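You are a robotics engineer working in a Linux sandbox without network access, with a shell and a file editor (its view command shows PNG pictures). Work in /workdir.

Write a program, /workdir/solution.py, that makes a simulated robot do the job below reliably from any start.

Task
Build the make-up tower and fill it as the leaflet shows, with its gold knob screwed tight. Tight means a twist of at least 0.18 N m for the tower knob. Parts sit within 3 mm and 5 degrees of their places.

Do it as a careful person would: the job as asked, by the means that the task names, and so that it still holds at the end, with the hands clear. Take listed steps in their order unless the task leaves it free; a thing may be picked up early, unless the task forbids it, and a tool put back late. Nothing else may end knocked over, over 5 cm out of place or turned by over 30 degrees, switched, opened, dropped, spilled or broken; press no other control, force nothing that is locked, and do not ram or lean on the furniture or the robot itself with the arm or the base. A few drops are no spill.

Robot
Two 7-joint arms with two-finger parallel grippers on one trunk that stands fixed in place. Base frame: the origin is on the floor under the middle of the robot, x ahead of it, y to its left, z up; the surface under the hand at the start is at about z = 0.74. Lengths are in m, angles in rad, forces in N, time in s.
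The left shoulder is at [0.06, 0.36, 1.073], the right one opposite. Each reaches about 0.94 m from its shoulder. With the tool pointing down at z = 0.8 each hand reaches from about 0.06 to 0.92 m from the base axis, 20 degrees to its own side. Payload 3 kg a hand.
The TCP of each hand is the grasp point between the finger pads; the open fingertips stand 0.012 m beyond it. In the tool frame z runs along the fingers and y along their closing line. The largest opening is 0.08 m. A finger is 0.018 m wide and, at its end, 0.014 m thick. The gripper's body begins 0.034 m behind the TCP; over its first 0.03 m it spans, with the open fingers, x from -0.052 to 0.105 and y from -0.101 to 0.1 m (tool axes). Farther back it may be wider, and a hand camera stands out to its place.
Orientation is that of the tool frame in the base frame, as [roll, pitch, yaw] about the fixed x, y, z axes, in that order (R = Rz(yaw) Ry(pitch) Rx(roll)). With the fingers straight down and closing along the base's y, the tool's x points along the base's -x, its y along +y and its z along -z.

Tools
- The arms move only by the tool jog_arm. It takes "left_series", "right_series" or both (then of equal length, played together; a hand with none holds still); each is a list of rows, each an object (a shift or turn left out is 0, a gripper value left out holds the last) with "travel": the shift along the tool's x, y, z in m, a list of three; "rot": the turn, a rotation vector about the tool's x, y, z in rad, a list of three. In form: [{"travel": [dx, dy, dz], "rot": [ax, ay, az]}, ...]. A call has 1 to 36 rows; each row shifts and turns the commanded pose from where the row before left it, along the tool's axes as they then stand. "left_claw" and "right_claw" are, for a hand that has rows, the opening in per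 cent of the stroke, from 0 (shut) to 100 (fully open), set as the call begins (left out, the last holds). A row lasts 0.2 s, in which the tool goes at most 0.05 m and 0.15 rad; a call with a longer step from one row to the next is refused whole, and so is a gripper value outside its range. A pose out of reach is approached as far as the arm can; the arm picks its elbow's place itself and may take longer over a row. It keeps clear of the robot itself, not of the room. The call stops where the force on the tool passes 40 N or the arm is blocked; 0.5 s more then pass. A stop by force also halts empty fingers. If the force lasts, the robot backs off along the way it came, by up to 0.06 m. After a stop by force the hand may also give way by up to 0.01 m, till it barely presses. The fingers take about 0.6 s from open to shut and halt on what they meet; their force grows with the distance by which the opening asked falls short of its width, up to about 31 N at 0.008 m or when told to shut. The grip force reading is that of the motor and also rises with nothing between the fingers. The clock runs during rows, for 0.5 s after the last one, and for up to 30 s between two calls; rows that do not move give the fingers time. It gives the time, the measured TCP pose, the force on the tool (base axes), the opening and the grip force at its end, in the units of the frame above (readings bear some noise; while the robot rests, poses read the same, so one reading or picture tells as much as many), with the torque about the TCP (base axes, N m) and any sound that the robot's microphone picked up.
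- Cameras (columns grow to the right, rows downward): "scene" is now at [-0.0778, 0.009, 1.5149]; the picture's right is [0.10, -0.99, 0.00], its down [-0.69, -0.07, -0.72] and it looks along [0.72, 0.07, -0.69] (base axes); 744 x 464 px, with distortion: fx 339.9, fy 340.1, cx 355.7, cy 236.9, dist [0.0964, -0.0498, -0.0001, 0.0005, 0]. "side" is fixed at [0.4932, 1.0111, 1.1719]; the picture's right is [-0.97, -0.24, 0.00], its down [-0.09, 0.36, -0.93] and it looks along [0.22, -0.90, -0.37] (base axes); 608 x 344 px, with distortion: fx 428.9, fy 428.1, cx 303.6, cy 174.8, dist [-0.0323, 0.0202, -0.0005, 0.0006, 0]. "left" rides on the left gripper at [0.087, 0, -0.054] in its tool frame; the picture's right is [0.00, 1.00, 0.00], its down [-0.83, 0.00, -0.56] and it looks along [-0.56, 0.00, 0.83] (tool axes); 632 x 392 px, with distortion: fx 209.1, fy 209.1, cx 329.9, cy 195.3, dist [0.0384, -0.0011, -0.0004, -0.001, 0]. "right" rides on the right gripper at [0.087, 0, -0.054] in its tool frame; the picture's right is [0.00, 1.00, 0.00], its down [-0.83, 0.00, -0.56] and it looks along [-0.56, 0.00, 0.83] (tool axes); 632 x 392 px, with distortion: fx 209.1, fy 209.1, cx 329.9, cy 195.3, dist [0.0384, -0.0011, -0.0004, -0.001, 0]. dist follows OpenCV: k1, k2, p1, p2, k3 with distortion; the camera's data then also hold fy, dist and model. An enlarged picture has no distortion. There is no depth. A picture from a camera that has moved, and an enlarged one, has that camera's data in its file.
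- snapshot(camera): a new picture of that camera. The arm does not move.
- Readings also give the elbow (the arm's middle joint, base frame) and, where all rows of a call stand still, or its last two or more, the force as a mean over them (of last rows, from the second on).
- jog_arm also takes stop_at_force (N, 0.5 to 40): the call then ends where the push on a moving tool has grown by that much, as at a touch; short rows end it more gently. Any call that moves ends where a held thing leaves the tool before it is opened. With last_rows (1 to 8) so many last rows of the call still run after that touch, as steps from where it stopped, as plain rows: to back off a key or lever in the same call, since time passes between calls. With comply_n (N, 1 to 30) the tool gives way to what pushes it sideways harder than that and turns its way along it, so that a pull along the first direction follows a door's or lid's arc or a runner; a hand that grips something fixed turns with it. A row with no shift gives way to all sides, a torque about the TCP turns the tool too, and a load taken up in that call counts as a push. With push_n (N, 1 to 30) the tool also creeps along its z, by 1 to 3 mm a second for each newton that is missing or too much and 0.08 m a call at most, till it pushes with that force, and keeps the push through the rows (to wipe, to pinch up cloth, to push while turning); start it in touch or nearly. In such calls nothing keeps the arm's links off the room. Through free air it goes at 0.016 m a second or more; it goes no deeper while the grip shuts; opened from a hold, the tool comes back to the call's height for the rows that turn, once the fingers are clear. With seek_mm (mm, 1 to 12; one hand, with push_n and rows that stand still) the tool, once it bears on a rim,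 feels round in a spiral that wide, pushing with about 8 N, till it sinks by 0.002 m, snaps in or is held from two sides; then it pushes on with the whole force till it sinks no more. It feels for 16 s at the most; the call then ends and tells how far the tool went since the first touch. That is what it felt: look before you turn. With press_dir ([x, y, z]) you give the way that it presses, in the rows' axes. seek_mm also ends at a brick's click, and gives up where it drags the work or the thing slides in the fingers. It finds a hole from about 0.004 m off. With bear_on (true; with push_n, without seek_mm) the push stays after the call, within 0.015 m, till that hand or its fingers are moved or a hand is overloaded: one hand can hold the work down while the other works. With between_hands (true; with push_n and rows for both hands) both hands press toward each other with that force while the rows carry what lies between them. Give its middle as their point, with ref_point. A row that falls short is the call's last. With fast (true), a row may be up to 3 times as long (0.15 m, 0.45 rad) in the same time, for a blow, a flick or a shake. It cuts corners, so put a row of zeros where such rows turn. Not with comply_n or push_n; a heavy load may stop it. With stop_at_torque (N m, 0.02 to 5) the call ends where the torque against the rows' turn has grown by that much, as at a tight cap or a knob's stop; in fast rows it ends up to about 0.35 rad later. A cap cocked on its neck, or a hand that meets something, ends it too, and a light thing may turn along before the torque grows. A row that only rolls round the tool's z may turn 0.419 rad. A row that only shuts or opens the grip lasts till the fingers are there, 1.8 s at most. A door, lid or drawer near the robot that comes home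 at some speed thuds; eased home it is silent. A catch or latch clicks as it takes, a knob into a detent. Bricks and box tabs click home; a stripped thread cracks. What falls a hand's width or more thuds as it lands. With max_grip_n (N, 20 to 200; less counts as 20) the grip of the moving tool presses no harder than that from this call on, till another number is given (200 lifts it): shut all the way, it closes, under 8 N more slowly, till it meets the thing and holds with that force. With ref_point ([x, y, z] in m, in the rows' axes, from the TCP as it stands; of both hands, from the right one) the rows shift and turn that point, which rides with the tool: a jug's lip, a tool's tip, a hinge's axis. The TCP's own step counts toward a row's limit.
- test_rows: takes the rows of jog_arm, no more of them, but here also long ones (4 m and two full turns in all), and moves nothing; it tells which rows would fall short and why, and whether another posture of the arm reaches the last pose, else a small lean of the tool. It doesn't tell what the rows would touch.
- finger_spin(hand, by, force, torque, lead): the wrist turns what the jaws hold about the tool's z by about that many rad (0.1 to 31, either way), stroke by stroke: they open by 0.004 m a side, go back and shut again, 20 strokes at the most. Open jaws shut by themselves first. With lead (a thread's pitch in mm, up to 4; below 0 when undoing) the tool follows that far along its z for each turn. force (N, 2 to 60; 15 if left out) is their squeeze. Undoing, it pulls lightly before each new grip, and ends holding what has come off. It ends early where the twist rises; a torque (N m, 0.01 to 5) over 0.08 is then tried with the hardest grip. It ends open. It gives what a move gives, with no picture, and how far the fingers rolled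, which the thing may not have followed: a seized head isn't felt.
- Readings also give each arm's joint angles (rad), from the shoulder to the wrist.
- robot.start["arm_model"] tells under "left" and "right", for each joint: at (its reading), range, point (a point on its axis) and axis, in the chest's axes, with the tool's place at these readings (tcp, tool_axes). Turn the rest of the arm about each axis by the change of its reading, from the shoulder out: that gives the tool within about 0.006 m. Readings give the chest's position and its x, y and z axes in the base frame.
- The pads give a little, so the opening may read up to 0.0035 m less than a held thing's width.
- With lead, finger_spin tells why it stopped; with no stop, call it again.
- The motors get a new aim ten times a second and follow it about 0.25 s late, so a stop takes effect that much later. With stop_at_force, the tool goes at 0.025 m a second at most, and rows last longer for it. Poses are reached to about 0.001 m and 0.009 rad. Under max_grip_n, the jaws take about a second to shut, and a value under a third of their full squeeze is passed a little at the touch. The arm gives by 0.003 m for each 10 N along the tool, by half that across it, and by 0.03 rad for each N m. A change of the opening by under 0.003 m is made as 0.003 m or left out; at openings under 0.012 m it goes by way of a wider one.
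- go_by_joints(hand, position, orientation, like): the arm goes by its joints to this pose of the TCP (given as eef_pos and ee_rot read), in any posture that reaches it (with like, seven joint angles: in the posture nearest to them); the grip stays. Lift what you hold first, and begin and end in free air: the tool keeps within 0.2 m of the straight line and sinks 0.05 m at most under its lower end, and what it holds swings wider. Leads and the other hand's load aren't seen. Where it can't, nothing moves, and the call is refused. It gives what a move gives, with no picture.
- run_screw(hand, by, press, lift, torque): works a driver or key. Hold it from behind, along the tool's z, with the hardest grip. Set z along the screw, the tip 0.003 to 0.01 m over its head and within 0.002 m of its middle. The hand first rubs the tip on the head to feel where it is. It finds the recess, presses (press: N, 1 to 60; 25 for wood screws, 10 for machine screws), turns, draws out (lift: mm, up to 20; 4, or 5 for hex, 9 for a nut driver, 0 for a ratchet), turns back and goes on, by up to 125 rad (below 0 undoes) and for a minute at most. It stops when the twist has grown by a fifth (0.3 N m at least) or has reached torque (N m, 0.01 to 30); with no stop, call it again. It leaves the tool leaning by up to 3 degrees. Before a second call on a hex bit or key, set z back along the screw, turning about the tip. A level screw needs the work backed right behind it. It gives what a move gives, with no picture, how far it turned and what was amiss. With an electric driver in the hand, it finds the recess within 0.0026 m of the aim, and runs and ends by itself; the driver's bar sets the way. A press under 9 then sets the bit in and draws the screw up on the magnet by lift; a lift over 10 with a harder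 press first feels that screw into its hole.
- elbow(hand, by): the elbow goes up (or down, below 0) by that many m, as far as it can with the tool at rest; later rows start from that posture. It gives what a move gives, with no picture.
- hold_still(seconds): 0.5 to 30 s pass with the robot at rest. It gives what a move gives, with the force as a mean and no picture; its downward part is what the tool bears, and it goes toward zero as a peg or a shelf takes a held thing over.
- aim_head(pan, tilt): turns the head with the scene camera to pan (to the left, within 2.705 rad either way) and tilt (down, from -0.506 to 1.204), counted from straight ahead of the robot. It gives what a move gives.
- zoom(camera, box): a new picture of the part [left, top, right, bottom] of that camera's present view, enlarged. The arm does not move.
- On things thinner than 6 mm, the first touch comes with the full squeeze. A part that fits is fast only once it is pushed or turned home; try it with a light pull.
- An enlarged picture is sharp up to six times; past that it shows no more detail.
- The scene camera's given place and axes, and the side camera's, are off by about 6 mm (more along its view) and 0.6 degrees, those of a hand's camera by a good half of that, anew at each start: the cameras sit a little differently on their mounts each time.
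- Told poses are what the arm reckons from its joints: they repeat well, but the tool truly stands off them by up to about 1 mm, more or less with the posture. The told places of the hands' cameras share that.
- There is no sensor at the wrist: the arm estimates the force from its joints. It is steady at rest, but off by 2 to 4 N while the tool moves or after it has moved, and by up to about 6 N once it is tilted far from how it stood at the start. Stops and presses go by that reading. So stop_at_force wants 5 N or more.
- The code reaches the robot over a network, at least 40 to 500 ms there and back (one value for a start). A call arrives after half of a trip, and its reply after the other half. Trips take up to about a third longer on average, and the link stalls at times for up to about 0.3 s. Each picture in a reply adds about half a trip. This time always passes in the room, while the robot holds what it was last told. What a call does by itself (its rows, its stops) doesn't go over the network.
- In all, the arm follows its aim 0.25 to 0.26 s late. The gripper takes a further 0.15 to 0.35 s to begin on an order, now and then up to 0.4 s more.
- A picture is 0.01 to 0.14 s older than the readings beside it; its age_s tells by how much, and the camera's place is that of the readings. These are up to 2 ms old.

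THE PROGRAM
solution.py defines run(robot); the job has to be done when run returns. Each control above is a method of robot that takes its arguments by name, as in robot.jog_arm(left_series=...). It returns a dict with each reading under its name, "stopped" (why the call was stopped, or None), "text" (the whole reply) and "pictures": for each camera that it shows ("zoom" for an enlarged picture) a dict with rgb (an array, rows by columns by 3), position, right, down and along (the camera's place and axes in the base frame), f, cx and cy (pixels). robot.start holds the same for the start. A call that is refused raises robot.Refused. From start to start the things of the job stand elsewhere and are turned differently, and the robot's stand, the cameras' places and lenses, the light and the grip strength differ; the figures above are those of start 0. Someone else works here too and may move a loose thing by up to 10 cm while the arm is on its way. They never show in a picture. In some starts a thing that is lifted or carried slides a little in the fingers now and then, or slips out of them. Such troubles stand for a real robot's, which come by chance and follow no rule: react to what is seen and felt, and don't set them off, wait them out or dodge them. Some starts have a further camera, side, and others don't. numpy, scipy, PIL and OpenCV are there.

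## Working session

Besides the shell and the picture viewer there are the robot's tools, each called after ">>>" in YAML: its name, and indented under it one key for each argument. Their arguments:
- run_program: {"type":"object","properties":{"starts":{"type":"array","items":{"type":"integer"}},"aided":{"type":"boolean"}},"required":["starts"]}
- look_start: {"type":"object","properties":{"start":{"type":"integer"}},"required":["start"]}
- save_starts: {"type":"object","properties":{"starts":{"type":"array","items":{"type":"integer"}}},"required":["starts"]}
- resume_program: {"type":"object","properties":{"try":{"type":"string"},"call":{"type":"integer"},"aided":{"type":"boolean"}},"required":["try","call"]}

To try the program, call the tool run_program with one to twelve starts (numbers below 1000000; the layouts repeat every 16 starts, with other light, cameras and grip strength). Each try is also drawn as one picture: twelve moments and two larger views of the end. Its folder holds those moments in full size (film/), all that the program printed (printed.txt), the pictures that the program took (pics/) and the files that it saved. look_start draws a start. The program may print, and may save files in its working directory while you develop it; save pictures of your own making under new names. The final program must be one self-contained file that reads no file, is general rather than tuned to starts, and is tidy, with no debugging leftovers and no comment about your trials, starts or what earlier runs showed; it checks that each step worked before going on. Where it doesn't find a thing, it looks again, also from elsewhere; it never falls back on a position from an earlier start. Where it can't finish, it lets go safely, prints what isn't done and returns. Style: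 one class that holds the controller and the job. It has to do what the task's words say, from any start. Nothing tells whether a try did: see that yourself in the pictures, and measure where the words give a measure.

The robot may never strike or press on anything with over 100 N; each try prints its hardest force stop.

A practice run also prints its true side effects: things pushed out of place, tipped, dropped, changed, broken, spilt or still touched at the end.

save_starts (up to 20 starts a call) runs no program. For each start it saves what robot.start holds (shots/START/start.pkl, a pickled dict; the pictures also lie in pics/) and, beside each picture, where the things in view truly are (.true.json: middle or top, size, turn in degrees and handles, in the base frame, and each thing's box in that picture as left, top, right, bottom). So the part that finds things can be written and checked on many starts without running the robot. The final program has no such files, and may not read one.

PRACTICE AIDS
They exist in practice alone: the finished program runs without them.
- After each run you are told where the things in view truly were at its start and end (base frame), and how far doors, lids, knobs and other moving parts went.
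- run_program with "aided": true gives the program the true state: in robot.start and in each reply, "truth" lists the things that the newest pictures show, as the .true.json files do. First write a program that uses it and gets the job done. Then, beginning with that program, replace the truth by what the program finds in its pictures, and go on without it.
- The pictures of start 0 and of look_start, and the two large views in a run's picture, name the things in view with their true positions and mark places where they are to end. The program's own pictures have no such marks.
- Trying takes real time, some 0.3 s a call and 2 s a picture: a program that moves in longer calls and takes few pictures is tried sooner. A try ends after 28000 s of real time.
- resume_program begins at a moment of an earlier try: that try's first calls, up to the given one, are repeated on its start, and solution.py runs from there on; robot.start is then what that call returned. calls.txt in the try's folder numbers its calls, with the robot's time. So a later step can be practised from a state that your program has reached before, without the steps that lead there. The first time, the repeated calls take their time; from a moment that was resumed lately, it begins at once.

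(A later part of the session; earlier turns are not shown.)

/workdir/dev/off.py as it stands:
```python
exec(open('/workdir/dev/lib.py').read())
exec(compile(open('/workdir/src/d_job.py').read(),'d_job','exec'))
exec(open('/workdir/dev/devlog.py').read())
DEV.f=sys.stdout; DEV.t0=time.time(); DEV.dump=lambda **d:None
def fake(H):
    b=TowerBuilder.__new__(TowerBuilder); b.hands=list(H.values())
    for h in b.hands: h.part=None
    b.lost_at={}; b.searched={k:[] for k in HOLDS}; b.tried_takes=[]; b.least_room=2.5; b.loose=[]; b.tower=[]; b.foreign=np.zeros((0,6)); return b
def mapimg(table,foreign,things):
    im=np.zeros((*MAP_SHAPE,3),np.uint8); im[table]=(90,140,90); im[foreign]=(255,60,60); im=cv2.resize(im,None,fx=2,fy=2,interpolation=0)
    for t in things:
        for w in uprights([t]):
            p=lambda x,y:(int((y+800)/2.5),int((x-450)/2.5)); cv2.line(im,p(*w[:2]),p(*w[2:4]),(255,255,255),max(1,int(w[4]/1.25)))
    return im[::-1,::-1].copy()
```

>>> run_program:
  starts: [106,107,108,109,110,111,112,113,114,115,116,117]

```text
start 106: the program ran to its end; ended at 3679 s after 1170 calls; force stops 0; side effects: mt jar2 on the floor; mt jar3 on the floor; picture: runs/047_start106/film.png
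truly, at the start (base frame, m): tower base middle [0.794, -0.092, 0.757], turned 85.0 degrees; cream pot middle [0.627, 0.148, 0.76], turned -85.0 degrees; divider middle [0.677, 0.371, 0.771], turned 1.0 degrees; cream pot middle [0.813, 0.437, 0.76], turned 73.0 degrees; divider middle [0.678, 0.336, 0.771], turned 1.0 degrees; cream pot middle [0.697, 0.12, 0.76], turned 42.0 degrees; divider middle [0.678, 0.301, 0.771], turned 1.0 degrees; cream pot middle [0.613, 0.062, 0.76], turned -70.0 degrees; divider middle [0.679, 0.266, 0.771], turned 1.0 degrees; tower column middle [0.635, -0.173, 0.784], turned 24.0 degrees; large tier middle [0.841, 0.214, 0.791], turned -86.0 degrees; small tier middle [0.92, -0.381, 0.755], turned -92.0 degrees; serum bottle middle [0.823, -0.391, 0.767], turned -82.0 degrees; black lipstick middle [0.751, -0.573, 0.774], turned 144.0 degrees; serum bottle middle [0.643, -0.073, 0.767], turned 85.0 degrees; black lipstick middle [0.599, -0.253, 0.774], turned 93.0 degrees
truly, at the end (base frame, m): tower base middle [0.733, -0.027, 0.757], turned 113.0 degrees; cream pot middle [0.627, 0.148, 0.76], turned -85.0 degrees; divider middle [0.677, 0.371, 0.771], turned 1.0 degrees; cream pot middle [0.813, 0.437, 0.76], turned 73.0 degrees; divider middle [0.678, 0.336, 0.771], turned 1.0 degrees; cream pot middle [0.465, 0.435, 0.021], turned 14.0 degrees; divider middle [0.678, 0.301, 0.771], turned 1.0 degrees; cream pot middle [0.523, 0.225, 0.02], turned -175.0 degrees; divider middle [0.679, 0.266, 0.771], turned 1.0 degrees; tower column middle [0.613, -0.502, 0.784], turned 0.0 degrees; large tier middle [0.841, 0.214, 0.791], turned -86.0 degrees; small tier middle [0.92, -0.381, 0.755], turned -92.0 degrees; serum bottle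 middle [0.823, -0.391, 0.767], turned -82.0 degrees; black lipstick middle [0.751, -0.573, 0.774], turned 144.0 degrees; serum bottle middle [0.649, -0.313, 0.767], turned 130.0 degrees; black lipstick middle [0.599, -0.253, 0.774], turned 93.0 degrees
Setback: the pot is not where it was.
Setback: the pot is not where it was.
Setback: there is no way to take the base to its place.
Setback: there is no way to take the base to its place.
Setback: there is no way to take the base to its place.
Setback: there is no way to take the base to its place.
Setback: there is no way to take the base to its place.
Setback: there is no way to take the base to its place.
Setback: the right hand was stopped on its way down: out of reach.
Setback: there is no way to take the base to its place.
Not done: 1 x base not in place, 4 x pot not in place, 4 x divider not in place, 1 x column not in place, 1 x large tier not in place, 4 x bottle not in place, 1 x small tier not in place, 1 x knob not in place, 4 x lipstick not in place.

start 107: the program ran to its end; ended at 1397 s after 666 calls; force stops 0; side effects: none; picture: runs/047_start107/film.png
truly, at the start (base frame, m): tower base middle [0.802, -0.001, 0.757], turned 110.0 degrees; cream pot middle [0.612, 0.263, 0.76], turned -179.0 degrees; divider middle [0.702, 0.348, 0.771], turned -1.0 degrees; cream pot middle [0.61, -0.15, 0.76], turned 92.0 degrees; divider middle [0.701, 0.313, 0.771], turned -1.0 degrees; cream pot middle [0.779, 0.47, 0.76], turned 86.0 degrees; divider middle [0.7, 0.278, 0.771], turned -1.0 degrees; cream pot middle [0.617, 0.179, 0.76], turned 91.0 degrees; divider middle [0.699, 0.243, 0.771], turned -1.0 degrees; tower column middle [0.897, -0.207, 0.784], turned 50.0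 degrees; large tier middle [0.858, 0.252, 0.791], turned -88.0 degrees; small tier middle [0.851, -0.309, 0.755], turned 7.0 degrees; serum bottle middle [0.621, -0.068, 0.767], turned -105.0 degrees; black lipstick middle [0.863, -0.404, 0.774], turned -29.0 degrees; serum bottle middle [0.734, -0.347, 0.767], turned -47.0 degrees; black lipstick middle [0.727, -0.185, 0.774], turned 138.0 degrees
truly, at the end (base frame, m): tower base middle [0.663, 0.023, 0.757], turned 180.0 degrees; cream pot middle [0.616, -0.024, 0.772], turned 59.0 degrees; divider middle [0.663, 0.089, 0.775], turned -90.0 degrees; cream pot middle [0.71, 0.07, 0.772], turned 32.0 degrees; divider middle [0.728, 0.023, 0.775], turned 0.0 degrees; cream pot middle [0.616, 0.069, 0.772], turned 71.0 degrees; divider middle [0.598, 0.022, 0.775], turned 0.0 degrees; cream pot middle [0.709, -0.023, 0.772], turned 121.0 degrees; divider middle [0.663, -0.043, 0.775], turned -90.0 degrees; tower column middle [0.663, 0.023, 0.796], turned 89.0 degrees; large tier middle [0.663, 0.023, 0.873], turned -180.0 degrees; small tier middle [0.663, 0.023, 0.899], turned 90.0 degrees; serum bottle middle [0.71, -0.024, 0.854], turned -180.0 degrees; black lipstick middle [0.628, 0.023, 0.923], turned -29.0 degrees; serum bottle middle [0.616, 0.069, 0.854], turned -2.0 degrees; black lipstick middle [0.662, 0.057, 0.923], turned 169.0 degrees
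The tower is built and filled, and its knob is tight.

start 108: the program ran to its end; ended at 2636 s after 1195 calls; force stops 0; side effects: none; picture: runs/047_start108/film.png
truly, at the start (base frame, m): tower base middle [0.811, 0.016, 0.757], turned -89.0 degrees; cream pot middle [0.648, 0.519, 0.76], turned 27.0 degrees; divider middle [0.74, 0.539, 0.771], turned -1.0 degrees; cream pot middle [0.598, 0.215, 0.76], turned -67.0 degrees; divider middle [0.739, 0.504, 0.771], turned -1.0 degrees; cream pot middle [0.605, 0.432, 0.76], turned 51.0 degrees; divider middle [0.738, 0.469, 0.771], turned -1.0 degrees; cream pot middle [0.631, 0.128, 0.76], turned -76.0 degrees; divider middle [0.737, 0.434, 0.771], turned -1.0 degrees; tower column middle [0.745, -0.152, 0.784], turned 148.0 degrees; large tier middle [0.84, 0.306, 0.791], turned 89.0 degrees; small tier middle [0.903, -0.234, 0.755], turned -88.0 degrees; serum bottle middle [0.674, -0.226, 0.767], turned -90.0 degrees; black lipstick middle [0.733, -0.341, 0.774], turned -99.0 degrees; serum bottle middle [0.868, -0.401, 0.767], turned -98.0 degrees; black lipstick middle [0.821, -0.22, 0.774], turned -6.0 degrees
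truly, at the end (base frame, m): tower base middle [0.658, 0.033, 0.757], turned -90.0 degrees; cream pot middle [0.611, 0.08, 0.772], turned 11.0 degrees; divider middle [0.658, -0.033, 0.775], turned -91.0 degrees; cream pot middle [0.612, -0.013, 0.772], turned 46.0 degrees; divider middle [0.724, 0.033, 0.775], turned 0.0 degrees; cream pot middle [0.706, 0.079, 0.772], turned -54.0 degrees; divider middle [0.592, 0.033, 0.775], turned 0.0 degrees; cream pot middle [0.705, -0.014, 0.772], turned -46.0 degrees; divider middle [0.659, 0.099, 0.775], turned 90.0 degrees; tower column middle [0.659, 0.033, 0.796], turned 89.0 degrees; large tier middle [0.659, 0.033, 0.873], turned 90.0 degrees; small tier middle [0.659, 0.032, 0.899], turned 0.0 degrees; serum bottle middle [0.613, 0.08, 0.854], turned -59.0 degrees; black lipstick middle [0.659, -0.003, 0.923], turned -56.0 degrees; serum bottle middle [0.706, 0.079, 0.854], turned -6.0 degrees; black lipstick middle [0.693, 0.032, 0.923], turned -66.0 degrees
Setback: the base is not where it was.
Setback: the pot has slipped out of the fingers.
Setback: the divider has slipped out of the fingers.
Setback: the divider has slipped out of the fingers.
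Setback: the knob does not sit in its place.
Setback: the lipstick has slipped out of the fingers.
Setback: the lipstick has slipped out of the fingers.
The tower is built and filled, and its knob is tight.

start 109: the program ran to its end; ended at 1320 s after 674 calls; force stops 0; side effects: none; picture: runs/047_start109/film.png
truly, at the start (base frame, m): tower base middle [0.813, 0.067, 0.757], turned -83.0 degrees; cream pot middle [0.655, 0.657, 0.76], turned 85.0 degrees; divider middle [0.713, 0.554, 0.771], turned 29.0 degrees; cream pot middle [0.668, 0.292, 0.76], turned -108.0 degrees; divider middle [0.73, 0.524, 0.771], turned 29.0 degrees; cream pot middle [0.597, -0.038, 0.76], turned -169.0 degrees; divider middle [0.747, 0.493, 0.771], turned 29.0 degrees; cream pot middle [0.597, 0.376, 0.76], turned -152.0 degrees; divider middle [0.764, 0.463, 0.771], turned 29.0 degrees; tower column middle [0.682, -0.286, 0.784], turned -139.0 degrees; large tier middle [0.817, 0.307, 0.791], turned -94.0 degrees; small tier middle [0.813, -0.198, 0.755], turned -85.0 degrees; serum bottle middle [0.72, -0.125, 0.767], turned 10.0 degrees; black lipstick middle [0.597, -0.181, 0.774], turned 35.0 degrees; serum bottle middle [0.745, -0.373, 0.767], turned 82.0 degrees; black lipstick middle [0.642, -0.137, 0.774], turned 176.0 degrees
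truly, at the end (base frame, m): tower base middle [0.663, 0.022, 0.757], turned 180.0 degrees; cream pot middle [0.709, 0.068, 0.772], turned -21.0 degrees; divider middle [0.663, -0.044, 0.775], turned -90.0 degrees; cream pot middle [0.71, -0.025, 0.772], turned -107.0 degrees; divider middle [0.728, 0.021, 0.775], turned 0.0 degrees; cream pot middle [0.615, -0.025, 0.772], turned 161.0 degrees; divider middle [0.596, 0.023, 0.775], turned 0.0 degrees; cream pot middle [0.617, 0.07, 0.772], turned -151.0 degrees; divider middle [0.664, 0.089, 0.775], turned -90.0 degrees; tower column middle [0.662, 0.022, 0.796], turned -91.0 degrees; large tier middle [0.663, 0.022, 0.873], turned -180.0 degrees; small tier middle [0.663, 0.022, 0.899], turned -89.0 degrees; serum bottle middle [0.616, -0.025, 0.854], turned 85.0 degrees; black lipstick middle [0.663, 0.057, 0.923], turned 65.0 degrees; serum bottle middle [0.709, -0.024, 0.854], turned 39.0 degrees; black lipstick middle [0.697, 0.023, 0.923], turned 102.0 degrees
The tower is built and filled, and its knob is tight.

start 110: the program ran to its end; ended at 1282 s after 647 calls; force stops 0; side effects: none; picture: runs/047_start110/film.png
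truly, at the start (base frame, m): tower base middle [0.75, 0.006, 0.757], turned -95.0 degrees; cream pot middle [0.593, 0.238, 0.76], turned 57.0 degrees; divider middle [0.634, 0.423, 0.771], turned 22.0 degrees; cream pot middle [0.597, 0.169, 0.76], turned -87.0 degrees; divider middle [0.647, 0.391, 0.771], turned 22.0 degrees; cream pot middle [0.553, -0.034, 0.76], turned 128.0 degrees; divider middle [0.661, 0.359, 0.771], turned 22.0 degrees; cream pot middle [0.69, 0.177, 0.76], turned -47.0 degrees; divider middle [0.674, 0.326, 0.771], turned 22.0 degrees; tower column middle [0.626, -0.272, 0.784], turned 160.0 degrees; large tier middle [0.906, 0.272, 0.791], turned -148.0 degrees; small tier middle [0.88, -0.278, 0.755], turned -73.0 degrees; serum bottle middle [0.763, -0.408, 0.767], turned 139.0 degrees; black lipstick middle [0.783, -0.297, 0.774], turned -139.0 degrees; serum bottle middle [0.735, -0.245, 0.767], turned -149.0 degrees; black lipstick middle [0.588, 0.048, 0.774], turned -115.0 degrees
truly, at the end (base frame, m): tower base middle [0.723, -0.002, 0.757], turned -90.0 degrees; cream pot middle [0.771, 0.044, 0.772], turned -18.0 degrees; divider middle [0.723, -0.069, 0.775], turned -91.0 degrees; cream pot middle [0.77, -0.049, 0.772], turned -11.0 degrees; divider middle [0.788, -0.003, 0.775], turned 0.0 degrees; cream pot middle [0.676, -0.048, 0.772], turned 99.0 degrees; divider middle [0.724, 0.063, 0.775], turned -90.0 degrees; cream pot middle [0.676, 0.045, 0.772], turned -33.0 degrees; divider middle [0.658, -0.002, 0.775], turned 0.0 degrees; tower column middle [0.723, -0.002, 0.796], turned -91.0 degrees; large tier middle [0.723, -0.002, 0.873], turned 91.0 degrees; small tier middle [0.723, -0.002, 0.899], turned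 -89.0 degrees; serum bottle middle [0.677, -0.049, 0.854], turned 138.0 degrees; black lipstick middle [0.688, -0.002, 0.923], turned 176.0 degrees; serum bottle middle [0.77, -0.048, 0.854], turned 151.0 degrees; black lipstick middle [0.757, -0.001, 0.923], turned -84.0 degrees
The tower is built and filled, and its knob is tight.

start 111: the program ran to its end; ended at 1396 s after 668 calls; force stops 0; side effects: none; picture: runs/047_start111/film.png
truly, at the start (base frame, m): tower base middle [0.804, 0.08, 0.757], turned -80.0 degrees; cream pot middle [0.886, 0.466, 0.76], turned -72.0 degrees; divider middle [0.621, 0.498, 0.771], turned 27.0 degrees; cream pot middle [0.631, 0.159, 0.76], turned 47.0 degrees; divider middle [0.637, 0.467, 0.771], turned 27.0 degrees; cream pot middle [0.71, 0.327, 0.76], turned -93.0 degrees; divider middle [0.653, 0.436, 0.771], turned 27.0 degrees; cream pot middle [0.596, 0.306, 0.76], turned 76.0 degrees; divider middle [0.669, 0.404, 0.771], turned 27.0 degrees; tower column middle [0.615, -0.059, 0.784], turned 24.0 degrees; large tier middle [0.845, 0.317, 0.791], turned 177.0 degrees; small tier middle [0.906, -0.253, 0.755], turned -20.0 degrees; serum bottle middle [0.79, -0.447, 0.767], turned 16.0 degrees; black lipstick middle [0.676, -0.13, 0.774], turned 171.0 degrees; serum bottle middle [0.738, -0.207, 0.767], turned -26.0 degrees; black lipstick middle [0.688, -0.281, 0.774], turned 151.0 degrees
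truly, at the end (base frame, m): tower base middle [0.677, 0.012, 0.757], turned -180.0 degrees; cream pot middle [0.723, -0.034, 0.772], turned -116.0 degrees; divider middle [0.677, -0.054, 0.775], turned -90.0 degrees; cream pot middle [0.723, 0.059, 0.772], turned -28.0 degrees; divider middle [0.611, 0.011, 0.775], turned 0.0 degrees; cream pot middle [0.629, 0.059, 0.772], turned -93.0 degrees; divider middle [0.742, 0.012, 0.775], turned 0.0 degrees; cream pot middle [0.63, -0.035, 0.772], turned 17.0 degrees; divider middle [0.676, 0.079, 0.775], turned -89.0 degrees; tower column middle [0.677, 0.012, 0.796], turned -1.0 degrees; large tier middle [0.677, 0.012, 0.873], turned 91.0 degrees; small tier middle [0.677, 0.012, 0.899], turned 91.0 degrees; serum bottle middle [0.724, -0.034, 0.854], turned -29.0 degrees; black lipstick middle [0.642, 0.012, 0.923], turned 111.0 degrees; serum bottle middle [0.631, -0.035, 0.854], turned -42.0 degrees; black lipstick middle [0.712, 0.012, 0.923], turned 104.0 degrees
The tower is built and filled, and its knob is tight.

start 112: the program ran to its end; ended at 2004 s after 959 calls; force stops 0; side effects: none; picture: runs/047_start112/film.png
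truly, at the start (base frame, m): tower base middle [0.778, 0.111, 0.757], turned -89.0 degrees; cream pot middle [0.895, 0.514, 0.76], turned 74.0 degrees; divider middle [0.633, 0.514, 0.771], turned -2.0 degrees; cream pot middle [0.612, 0.227, 0.76], turned -6.0 degrees; divider middle [0.632, 0.479, 0.771], turned -2.0 degrees; cream pot middle [0.606, 0.093, 0.76], turned -17.0 degrees; divider middle [0.631, 0.444, 0.771], turned -2.0 degrees; cream pot middle [0.71, 0.329, 0.76], turned -41.0 degrees; divider middle [0.629, 0.409, 0.771], turned -2.0 degrees; tower column middle [0.656, -0.261, 0.784], turned -144.0 degrees; large tier middle [0.855, 0.354, 0.791], turned -90.0 degrees; small tier middle [0.935, -0.248, 0.755], turned -4.0 degrees; serum bottle middle [0.835, -0.312, 0.767], turned -13.0 degrees; black lipstick middle [0.696, -0.347, 0.774], turned -21.0 degrees; serum bottle middle [0.682, -0.106, 0.767], turned 134.0 degrees; black lipstick middle [0.661, -0.045, 0.774], turned 106.0 degrees
truly, at the end (base frame, m): tower base middle [0.657, 0.057, 0.757], turned -90.0 degrees; cream pot middle [0.704, 0.105, 0.772], turned -29.0 degrees; divider middle [0.657, -0.01, 0.775], turned -90.0 degrees; cream pot middle [0.611, 0.104, 0.772], turned 11.0 degrees; divider middle [0.658, 0.123, 0.775], turned -90.0 degrees; cream pot middle [0.705, 0.01, 0.772], turned -17.0 degrees; divider middle [0.723, 0.057, 0.775], turned 0.0 degrees; cream pot middle [0.61, 0.009, 0.772], turned -37.0 degrees; divider middle [0.592, 0.057, 0.775], turned 0.0 degrees; tower column middle [0.658, 0.058, 0.796], turned -180.0 degrees; large tier middle [0.658, 0.058, 0.873], turned -180.0 degrees; small tier middle [0.658, 0.058, 0.899], turned 0.0 degrees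; serum bottle middle [0.704, 0.104, 0.854], turned -57.0 degrees; black lipstick middle [0.658, 0.093, 0.923], turned 24.0 degrees; serum bottle middle [0.612, 0.011, 0.854], turned -136.0 degrees; black lipstick middle [0.658, 0.023, 0.923], turned 124.0 degrees
Setback: the pot is not where it was.
Setback: the pot has slipped out of the fingers.
Setback: the pot has slipped out of the fingers.
Setback: the knob has slipped out of the fingers.
Setback: the knob has slipped out of the fingers.
Setback: the knob has slipped out of the fingers.
The tower is built and filled, and its knob is tight.

start 113: the program ran to its end; ended at 1245 s after 643 calls; force stops 0; side effects: none; picture: runs/047_start113/film.png
truly, at the start (base frame, m): tower base middle [0.768, -0.069, 0.757], turned -82.0 degrees; cream pot middle [0.716, 0.444, 0.76], turned 173.0 degrees; divider middle [0.65, 0.369, 0.771], turned 1.0 degrees; cream pot middle [0.597, -0.025, 0.76], turned -159.0 degrees; divider middle [0.651, 0.334, 0.771], turned 1.0 degrees; cream pot middle [0.786, 0.105, 0.76], turned -99.0 degrees; divider middle [0.651, 0.299, 0.771], turned 1.0 degrees; cream pot middle [0.681, 0.144, 0.76], turned -35.0 degrees; divider middle [0.651, 0.264, 0.771], turned 1.0 degrees; tower column middle [0.72, -0.31, 0.784], turned -96.0 degrees; large tier middle [0.828, 0.237, 0.791], turned -89.0 degrees; small tier middle [0.698, -0.547, 0.755], turned 108.0 degrees; serum bottle middle [0.652, -0.382, 0.767], turned -75.0 degrees; black lipstick middle [0.612, -0.149, 0.774], turned 37.0 degrees; serum bottle middle [0.706, -0.375, 0.767], turned -108.0 degrees; black lipstick middle [0.807, -0.245, 0.774], turned -179.0 degrees
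truly, at the end (base frame, m): tower base middle [0.668, -0.018, 0.757], turned -90.0 degrees; cream pot middle [0.715, 0.029, 0.772], turned 113.0 degrees; divider middle [0.669, -0.084, 0.775], turned -90.0 degrees; cream pot middle [0.621, 0.03, 0.772], turned -128.0 degrees; divider middle [0.668, 0.048, 0.775], turned -90.0 degrees; cream pot middle [0.715, -0.064, 0.772], turned -83.0 degrees; divider middle [0.602, -0.018, 0.775], turned 0.0 degrees; cream pot middle [0.622, -0.064, 0.772], turned -109.0 degrees; divider middle [0.734, -0.018, 0.775], turned 0.0 degrees; tower column middle [0.668, -0.018, 0.796], turned -91.0 degrees; large tier middle [0.668, -0.018, 0.873], turned -90.0 degrees; small tier middle [0.668, -0.018, 0.899], turned 91.0 degrees; serum bottle middle [0.621, 0.028, 0.854], turned -28.0 degrees; black lipstick middle [0.633, -0.018, 0.923], turned -22.0 degrees; serum bottle middle [0.715, -0.064, 0.854], turned -151.0 degrees; black lipstick middle [0.668, -0.053, 0.923], turned -147.0 degrees
The tower is built and filled, and its knob is tight.

start 114: the program ran to its end; ended at 1190 s after 641 calls; force stops 0; side effects: none; picture: runs/047_start114/film.png
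truly, at the start (base frame, m): tower base middle [0.76, 0.053, 0.757], turned -78.0 degrees; cream pot middle [0.586, 0.017, 0.76], turned 168.0 degrees; divider middle [0.655, 0.51, 0.771], turned 15.0 degrees; cream pot middle [0.586, 0.16, 0.76], turned -4.0 degrees; divider middle [0.664, 0.476, 0.771], turned 15.0 degrees; cream pot middle [0.652, 0.307, 0.76], turned -98.0 degrees; divider middle [0.673, 0.442, 0.771], turned 15.0 degrees; cream pot middle [0.662, 0.234, 0.76], turned -74.0 degrees; divider middle [0.682, 0.408, 0.771], turned 15.0 degrees; tower column middle [0.783, -0.332, 0.784], turned -59.0 degrees; large tier middle [0.855, 0.305, 0.791], turned -93.0 degrees; small tier middle [0.903, -0.192, 0.755], turned 82.0 degrees; serum bottle middle [0.656, -0.147, 0.767], turned 36.0 degrees; black lipstick middle [0.732, -0.312, 0.774], turned 25.0 degrees; serum bottle middle [0.783, -0.396, 0.767], turned 172.0 degrees; black lipstick middle [0.58, -0.077, 0.774], turned 152.0 degrees
truly, at the end (base frame, m): tower base middle [0.672, 0.033, 0.757], turned -90.0 degrees; cream pot middle [0.718, -0.013, 0.772], turned -163.0 degrees; divider middle [0.672, -0.033, 0.775], turned -90.0 degrees; cream pot middle [0.626, -0.014, 0.772], turned -49.0 degrees; divider middle [0.672, 0.099, 0.775], turned -90.0 degrees; cream pot middle [0.719, 0.08, 0.772], turned 171.0 degrees; divider middle [0.737, 0.032, 0.775], turned 0.0 degrees; cream pot middle [0.626, 0.08, 0.772], turned -57.0 degrees; divider middle [0.607, 0.033, 0.775], turned 0.0 degrees; tower column middle [0.672, 0.033, 0.796], turned -2.0 degrees; large tier middle [0.672, 0.033, 0.873], turned 180.0 degrees; small tier middle [0.672, 0.033, 0.899], turned 180.0 degrees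; serum bottle middle [0.719, -0.014, 0.854], turned -25.0 degrees; black lipstick middle [0.672, 0.067, 0.923], turned 70.0 degrees; serum bottle middle [0.626, 0.08, 0.854], turned -143.0 degrees; black lipstick middle [0.637, 0.033, 0.923], turned 78.0 degrees
The tower is built and filled, and its knob is tight.

start 115: the program ran to its end; ended at 1278 s after 654 calls; force stops 0; side effects: none; picture: runs/047_start115/film.png
truly, at the start (base frame, m): tower base middle [0.778, -0.075, 0.757], turned -105.0 degrees; cream pot middle [0.777, 0.319, 0.76], turned -102.0 degrees; divider middle [0.676, 0.34, 0.771], turned 6.0 degrees; cream pot middle [0.6, 0.169, 0.76], turned -113.0 degrees; divider middle [0.68, 0.305, 0.771], turned 6.0 degrees; cream pot middle [0.585, 0.266, 0.76], turned -91.0 degrees; divider middle [0.683, 0.271, 0.771], turned 6.0 degrees; cream pot middle [0.677, 0.11, 0.76], turned -44.0 degrees; divider middle [0.686, 0.236, 0.771], turned 6.0 degrees; tower column middle [0.689, -0.501, 0.784], turned 34.0 degrees; large tier middle [0.846, 0.178, 0.791], turned -88.0 degrees; small tier middle [0.808, -0.331, 0.755], turned -177.0 degrees; serum bottle middle [0.683, -0.325, 0.767], turned 155.0 degrees; black lipstick middle [0.62, -0.409, 0.774], turned 161.0 degrees; serum bottle middle [0.615, -0.358, 0.767], turned -83.0 degrees; black lipstick middle [0.741, -0.426, 0.774], turned 40.0 degrees
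truly, at the end (base frame, m): tower base middle [0.673, -0.007, 0.757], turned -90.0 degrees; cream pot middle [0.719, 0.039, 0.772], turned 139.0 degrees; divider middle [0.738, -0.008, 0.775], turned 0.0 degrees; cream pot middle [0.625, -0.054, 0.772], turned -157.0 degrees; divider middle [0.606, -0.008, 0.775], turned 0.0 degrees; cream pot middle [0.719, -0.055, 0.772], turned -122.0 degrees; divider middle [0.673, -0.074, 0.775], turned -90.0 degrees; cream pot middle [0.625, 0.04, 0.772], turned -31.0 degrees; divider middle [0.672, 0.059, 0.775], turned -90.0 degrees; tower column middle [0.673, -0.007, 0.796], turned 89.0 degrees; large tier middle [0.672, -0.007, 0.873], turned -179.0 degrees; small tier middle [0.673, -0.007, 0.899], turned -179.0 degrees; serum bottle middle [0.626, 0.039, 0.854], turned -68.0 degrees; black lipstick middle [0.672, 0.027, 0.923], turned -153.0 degrees; serum bottle middle [0.719, 0.04, 0.854], turned -54.0 degrees; black lipstick middle [0.706, -0.007, 0.923], turned -5.0 degrees
The tower is built and filled, and its knob is tight.

start 116: the program ran to its end; ended at 1629 s after 767 calls; force stops 0; side effects: none; picture: runs/047_start116/film.png
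truly, at the start (base frame, m): tower base middle [0.757, 0.067, 0.757], turned -93.0 degrees; cream pot middle [0.703, 0.623, 0.76], turned -98.0 degrees; divider middle [0.637, 0.518, 0.771], turned 2.0 degrees; cream pot middle [0.61, 0.29, 0.76], turned -124.0 degrees; divider middle [0.638, 0.483, 0.771], turned 2.0 degrees; cream pot middle [0.695, 0.236, 0.76], turned 165.0 degrees; divider middle [0.639, 0.448, 0.771], turned 2.0 degrees; cream pot middle [0.752, 0.483, 0.76], turned -140.0 degrees; divider middle [0.64, 0.413, 0.771], turned 2.0 degrees; tower column middle [0.922, -0.27, 0.784], turned -85.0 degrees; large tier middle [0.84, 0.345, 0.791], turned -90.0 degrees; small tier middle [0.816, -0.233, 0.755], turned -114.0 degrees; serum bottle middle [0.642, -0.378, 0.767], turned 155.0 degrees; black lipstick middle [0.632, -0.14, 0.774], turned 132.0 degrees; serum bottle middle [0.753, -0.404, 0.767], turned 168.0 degrees; black lipstick middle [0.852, -0.1, 0.774], turned 16.0 degrees
truly, at the end (base frame, m): tower base middle [0.658, 0.033, 0.757], turned -90.0 degrees; cream pot middle [0.705, 0.079, 0.772], turned 143.0 degrees; divider middle [0.658, -0.033, 0.775], turned -90.0 degrees; cream pot middle [0.612, -0.013, 0.772], turned 165.0 degrees; divider middle [0.658, 0.1, 0.775], turned -90.0 degrees; cream pot middle [0.611, 0.08, 0.772], turned -180.0 degrees; divider middle [0.723, 0.033, 0.775], turned 0.0 degrees; cream pot middle [0.704, -0.014, 0.772], turned -155.0 degrees; divider middle [0.592, 0.033, 0.775], turned 0.0 degrees; tower column middle [0.658, 0.033, 0.796], turned -90.0 degrees; large tier middle [0.658, 0.034, 0.873], turned -90.0 degrees; small tier middle [0.658, 0.034, 0.899], turned -180.0 degrees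; serum bottle middle [0.705, 0.081, 0.854], turned 125.0 degrees; black lipstick middle [0.692, 0.034, 0.923], turned 73.0 degrees; serum bottle middle [0.705, -0.013, 0.854], turned 122.0 degrees; black lipstick middle [0.623, 0.033, 0.923], turned -14.0 degrees
Setback: the pot has slipped out of the fingers.
Setback: the column does not go into its place.
The tower is built and filled, and its knob is tight.

start 117: the program ran to its end; ended at 730 s after 261 calls; force stops 0; side effects: none; picture: runs/047_start117/film.png
truly, at the start (base frame, m): tower base middle [0.663, 0.01, 0.757], turned -130.0 degrees; cream pot middle [0.878, 0.152, 0.76], turned 44.0 degrees; divider middle [0.617, 0.35, 0.771], turned 3.0 degrees; cream pot middle [0.898, 0.279, 0.76], turned -115.0 degrees; divider middle [0.618, 0.315, 0.771], turned 3.0 degrees; cream pot middle [0.744, 0.25, 0.76], turned -111.0 degrees; divider middle [0.62, 0.28, 0.771], turned 3.0 degrees; cream pot middle [0.663, 0.537, 0.76], turned -134.0 degrees; divider middle [0.622, 0.245, 0.771], turned 3.0 degrees; tower column middle [0.658, -0.276, 0.784], turned -14.0 degrees; large tier middle [0.832, 0.429, 0.791], turned 171.0 degrees; small tier middle [0.845, -0.253, 0.755], turned -99.0 degrees; serum bottle middle [0.725, -0.338, 0.767], turned -159.0 degrees; black lipstick middle [0.599, -0.336, 0.774], turned -121.0 degrees; serum bottle middle [0.854, -0.488, 0.767], turned 14.0 degrees; black lipstick middle [0.62, -0.182, 0.774], turned -80.0 degrees
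truly, at the end (base frame, m): tower base middle [0.658, 0.002, 0.757], turned -90.0 degrees; cream pot middle [0.704, 0.049, 0.772], turned -61.0 degrees; divider middle [0.617, 0.35, 0.771], turned 3.0 degrees; cream pot middle [0.953, 0.259, 0.76], turned -114.0 degrees; divider middle [0.618, 0.315, 0.771], turned 3.0 degrees; cream pot middle [0.704, -0.046, 0.772], turned -96.0 degrees; divider middle [0.62, 0.28, 0.771], turned 3.0 degrees; cream pot middle [0.61, 0.048, 0.772], turned -148.0 degrees; divider middle [0.622, 0.245, 0.771], turned 3.0 degrees; tower column middle [0.658, -0.276, 0.784], turned -14.0 degrees; large tier middle [0.832, 0.429, 0.791], turned 171.0 degrees; small tier middle [0.845, -0.253, 0.755], turned -99.0 degrees; serum bottle middle [0.725, -0.338, 0.767], turned -159.0 degrees; black lipstick middle [0.599, -0.336, 0.774], turned -121.0 degrees; serum bottle middle [0.854, -0.488, 0.767], turned 14.0 degrees; black lipstick middle [0.62, -0.182, 0.774], turned -80.0 degrees
Setback: the fingers did not close on the pot.
Setback: there is no way to take the pot to its place.
Setback: there is no way to take the pot to its place.
Setback: there is no way to take the pot to its place.
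Setback: there is no way to take the pot to its place.
Setback: there is no way to take the pot to its place.
Setback: there is no way to take the pot to its place.
Setback: there is no way to take the pot to its place.
Setback: there is no way to take the pot to its place.
Setback: there is no way to take the pot to its place.
Setback: there is no way to take the pot to its place.
Not done: 1 x pot not in place, 4 x divider not in place, 1 x column not in place, 1 x large tier not in place, 4 x bottle not in place, 1 x small tier not in place, 1 x knob not in place, 4 x lipstick not in place.
```

View /workdir/runs/047_start106/film.png

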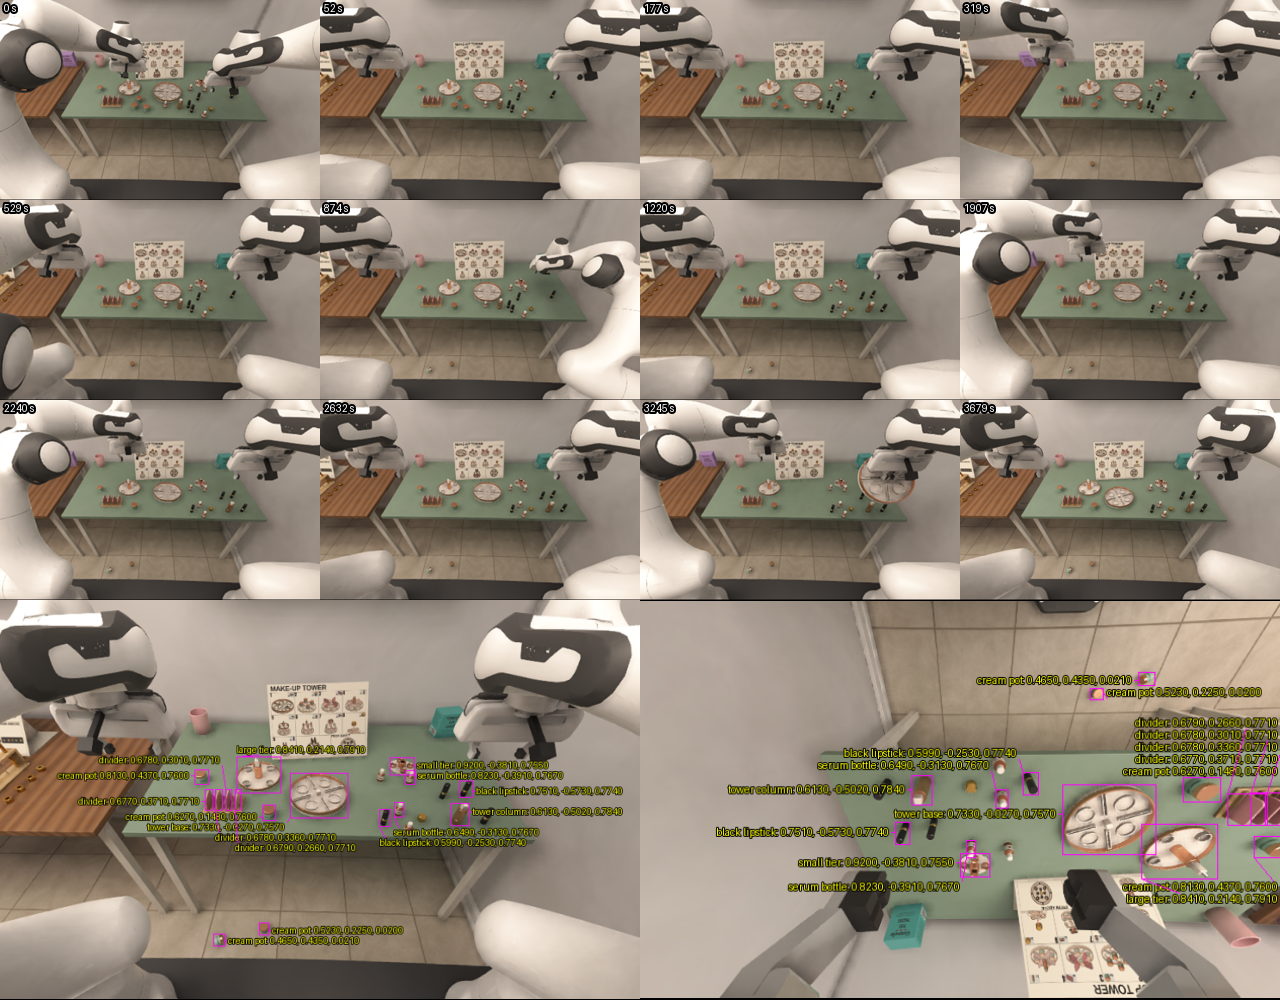

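```bash
cd /workdir; ls runs/047_start106 runs/047_start106/film; ls runs/047_start106/pics | wc -l; sed -n 1,135p runs/047_start106/calls.txt | cut -c1-150
```

```text
runs/047_start106:
calls.txt
film
film.png
pics
printed.txt
solution.py

runs/047_start106/film:
00_0s.png
01_52s.png
02_177s.png
03_319s.png
04_529s.png
05_874s.png
06_1220s.png
07_1907s.png
08_2240s.png
09_2632s.png
10_3245s.png
11_3679s.png
818
1 2.1 s jog_arm
2 4.0 s jog_arm
3 5.2 s hold_still
4 5.5 s zoom
5 6.0 s zoom
6 6.5 s zoom
7 6.9 s zoom
8 7.5 s zoom
9 8.5 s zoom
10 13.5 s jog_arm
11 16.6 s jog_arm
12 18.0 s hold_still
13 18.4 s zoom
14 20.5 s jog_arm
15 21.8 s hold_still
16 22.2 s zoom
17 25.9 s jog_arm
18 27.3 s hold_still
19 27.6 s zoom
20 31.8 s jog_arm
21 33.4 s elbow
22 34.7 s hold_still
23 35.0 s zoom
24 52.4 s jog_arm
25 55.7 s jog_arm
26 57.0 s hold_still
27 57.4 s zoom
28 59.4 s jog_arm
29 60.8 s hold_still
30 61.1 s zoom
31 64.9 s jog_arm
32 66.2 s hold_still
33 66.6 s zoom
34 70.8 s jog_arm
35 72.3 s elbow
36 73.6 s hold_still
37 73.9 s zoom
38 90.8 s jog_arm
39 92.8 s jog_arm
40 94.2 s hold_still
41 94.5 s zoom
42 95.0 s zoom
43 95.4 s zoom
44 95.9 s zoom
45 127.8 s jog_arm
46 131.4 s jog_arm
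47 132.7 s hold_still
48 133.0 s zoom
49 133.5 s zoom
50 137.4 s jog_arm
51 141.0 s jog_arm
52 142.4 s hold_still
53 142.8 s zoom
54 143.3 s zoom
55 177.0 s jog_arm
56 182.9 s jog_arm
57 184.3 s hold_still
58 184.7 s zoom
59 185.1 s zoom
60 191.2 s jog_arm
61 197.2 s jog_arm
62 198.4 s hold_still
63 198.8 s zoom
64 199.3 s zoom
65 235.3 s jog_arm
66 238.8 s jog_arm
67 240.1 s hold_still
68 240.4 s zoom
69 240.9 s zoom
70 245.9 s jog_arm
71 247.3 s hold_still
72 247.6 s zoom
73 249.5 s jog_arm
74 256.4 s jog_arm
75 257.8 s hold_still
76 258.1 s zoom
77 258.6 s zoom
78 264.3 s jog_arm
79 265.6 s hold_still
80 266.0 s zoom
81 267.1 s jog_arm
82 270.6 s jog_arm
83 272.1 s jog_arm
84 274.4 s jog_arm
85 275.7 s hold_still
86 276.1 s zoom
87 277.6 s jog_arm
88 279.9 s jog_arm
89 281.2 s hold_still
90 285.1 s jog_arm
91 287.3 s jog_arm
92 288.6 s hold_still
93 288.9 s zoom
94 289.6 s zoom
95 290.1 s zoom
96 290.6 s zoom
97 319.0 s jog_arm
98 322.8 s jog_arm
99 324.1 s hold_still
100 324.5 s zoom
101 325.0 s zoom
102 328.8 s jog_arm
103 332.5 s jog_arm
104 333.8 s hold_still
105 334.1 s zoom
106 334.8 s zoom
107 368.6 s jog_arm
108 370.1 s elbow
109 376.0 s jog_arm
110 377.3 s hold_still
111 377.6 s zoom
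112 378.1 s zoom
113 384.1 s jog_arm
114 390.0 s jog_arm
115 391.4 s hold_still
116 391.8 s zoom
117 392.2 s zoom
118 428.2 s jog_arm
119 430.7 s jog_arm
120 432.0 s hold_still
121 432.3 s zoom
122 432.8 s zoom
123 435.4 s jog_arm
124 437.9 s jog_arm
125 439.2 s hold_still
126 439.7 s zoom
127 440.1 s zoom
128 472.4 s jog_arm
129 473.7 s hold_still
130 474.0 s zoom
131 476.0 s jog_arm
132 477.3 s hold_still
133 477.6 s zoom
134 481.4 s jog_arm
135 482.7 s hold_still
```

```bash
cd /workdir && cat mont.py; ls runs/047_start106/pics | head -100 | tr '\n' ' '; cat dev/rl.py | head -60; cat dev/mkresume.py
```

```text
import sys
from PIL import Image, ImageDraw
def mont(files,out,cols=2,scale=1.0):
    ims=[Image.open(f).convert('RGB') for f in files]
    w=int(max(i.width for i in ims)*scale);h=int(max(i.height for i in ims)*scale)
    rows=(len(ims)+cols-1)//cols
    W=Image.new('RGB',(w*cols,h*rows))
    for k,im in enumerate(ims):
        im=im.resize((int(im.width*scale),int(im.height*scale)),Image.LANCZOS)
        ImageDraw.Draw(im).text((3,3),files[k].split('/')[-1],fill=(255,255,0))
        W.paste(im,((k%cols)*w,(k//cols)*h))
    W.save(out)
if __name__=='__main__':
    mont(sys.argv[4:],sys.argv[1],int(sys.argv[2]),float(sys.argv[3]))
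000_left.json 000_left.png 000_right.json 000_right.png 000_scene.json 000_scene.png 000_side.json 000_side.png 005_zoom.json 005_zoom.png 006_zoom.json 006_zoom.png 007_zoom.json 007_zoom.png 008_zoom.json 008_zoom.png 009_zoom.json 009_zoom.png 010_zoom.json 010_zoom.png 015_zoom.json 015_zoom.png 019_zoom.json 019_zoom.png 023_zoom.json 023_zoom.png 028_zoom.json 028_zoom.png 033_zoom.json 033_zoom.png 037_zoom.json 037_zoom.png 041_zoom.json 041_zoom.png 046_zoom.json 046_zoom.png 051_zoom.json 051_zoom.png 052_zoom.json 052_zoom.png 053_zoom.json 053_zoom.png 054_zoom.json 054_zoom.png 060_zoom.json 060_zoom.png 061_zoom.json 061_zoom.png 066_zoom.json 066_zoom.png 067_zoom.json 067_zoom.png 072_zoom.json 072_zoom.png 073_zoom.json 073_zoom.png 078_zoom.json 078_zoom.png 079_zoom.json 079_zoom.png 084_zoom.json 084_zoom.png 085_zoom.json 085_zoom.png 088_zoom.json 088_zoom.png 093_zoom.json 093_zoom.png 094_zoom.json 094_zoom.png 098_zoom.json 098_zoom.png 1003_zoom.json 1003_zoom.png 1004_zoom.json 1004_zoom.png 1008_zoom.json 1008_zoom.png 1009_zoom.json 1009_zoom.png 1013_zoom.json 1013_zoom.png 1016_zoom.json 1016_zoom.png 1019_zoom.json 1019_zoom.png 1022_zoom.json 1022_zoom.png 1025_zoom.json 1025_zoom.png 1028_zoom.json 1028_zoom.png 1031_zoom.json 1031_zoom.png 1035_zoom.json 1035_zoom.png 1039_zoom.json 1039_zoom.png 1042_zoom.json 1042_zoom.png exec(open('/workdir/dev/off.py').read())
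import glob,json,os
from PIL import Image
class Run:
    def __init__(s,name):
        s.d=glob.glob(f'/workdir/runs/{name}')[0]; s.L=[]; f=open(s.d+'/fits.pkl','rb')
        while True:
            try: s.L.append(pickle.load(f))
            except Exception: break
        calls=[l.split() for l in open(s.d+'/calls.txt')]; z=[int(c[0]) for c in calls if c and c[0].isdigit() and 'zoom' in c]
        pics=sorted(glob.glob(s.d+'/pics/*_zoom.png'),key=lambda p:int(os.path.basename(p).split('_')[0])); s.pic=dict(zip(z,pics)); s.H=newhands()
    def view(s,d):
        h=s.H[d['hand']]; h.mount=d['mount']; h.table_colour=d['colour']; h.tool=d['tool']; h.gap=d['gap']; rgb=np.array(Image.open(s.pic[d['call']]).convert('RGB'))
        v=make_view(dict(rgb=rgb,f=d['focal'],cx=d['centre'][0]+.5,cy=d['centre'][1]+.5,call=d['call']),h); v.rgb=rgb; return v
    def at(s,call,tag=None): return [e for e in s.L if e['call']==call and tag in(None,e['tag'])][0]
    def show(s,e,i=-1,r=16):
        v=s.view(e['views'][i]); t=make_thing(e['kind'],e['pose']); im=v.rgb.copy()
        P,T,sg=edge_samples(v,t.model,t.pose,[make_thing(*o) for o in e['others']])
        if len(P)>3:
            for u,h in zip(project(v,P)[0],edge_equations(v,P,T,sg,0.5)[3]): cv2.circle(im,tuple(np.round(u*16).astype(int)),r,(0,200,255) if h else (255,0,0),-1,cv2.LINE_AA,4)
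        return im
# writes dev/resume2.py: goes on from a setback of an earlier try with what was known there
exec(open('/workdir/dev/rl.py').read())
import base64
r=Run(sys.argv[1]); e=[e for e in r.L if e['tag']=='state'][int(sys.argv[2])]; S=dict(loose=e['loose'],tower=e['tower'],hands={})
for x in r.L:
    for v in x.get('views',[]): S['hands'][v['hand']]=(v['mount'],v['colour'])
open('/workdir/dev/resume2.py','w').write(f'''
def run(robot):
    import base64
    S=pickle.loads(base64.b64decode({base64.b64encode(pickle.dumps(S))!r}))
    start=dict(robot.hold_still(seconds=0.5)); start['pictures']={{n:robot.snapshot(camera=n)['pictures'][n] for n in ('left','right')}}
    start['arm_model']={{'left': {{'point': [[0.06, 0.36, 0.0]]}}, 'right': {{'point': [[0.06, -0.36, 0.0]]}}}}
    robot.start=start; DEV.begin(robot); b=TowerBuilder(robot)
    for h in b.hands: h.mount,h.table_colour=S['hands'][h.name]; h.calibrated=True; h.easy_joints=[0.12,-0.14,0.1,2.35,0,0.9,0.2]
    b.loose=[make_thing(*t) for t in S['loose']]; b.tower=[make_thing(*t) for t in S['tower']]
    for t in b.tower[1:]: t.parent=b.part([s.parent for s in ALL_STEPS if s.kind==t.kind][0])
    b.tower_has_moved=bool(b.tower); b.build()
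ALL_STEPS=list(STEPS)
''')
print('call',e['call'])
```

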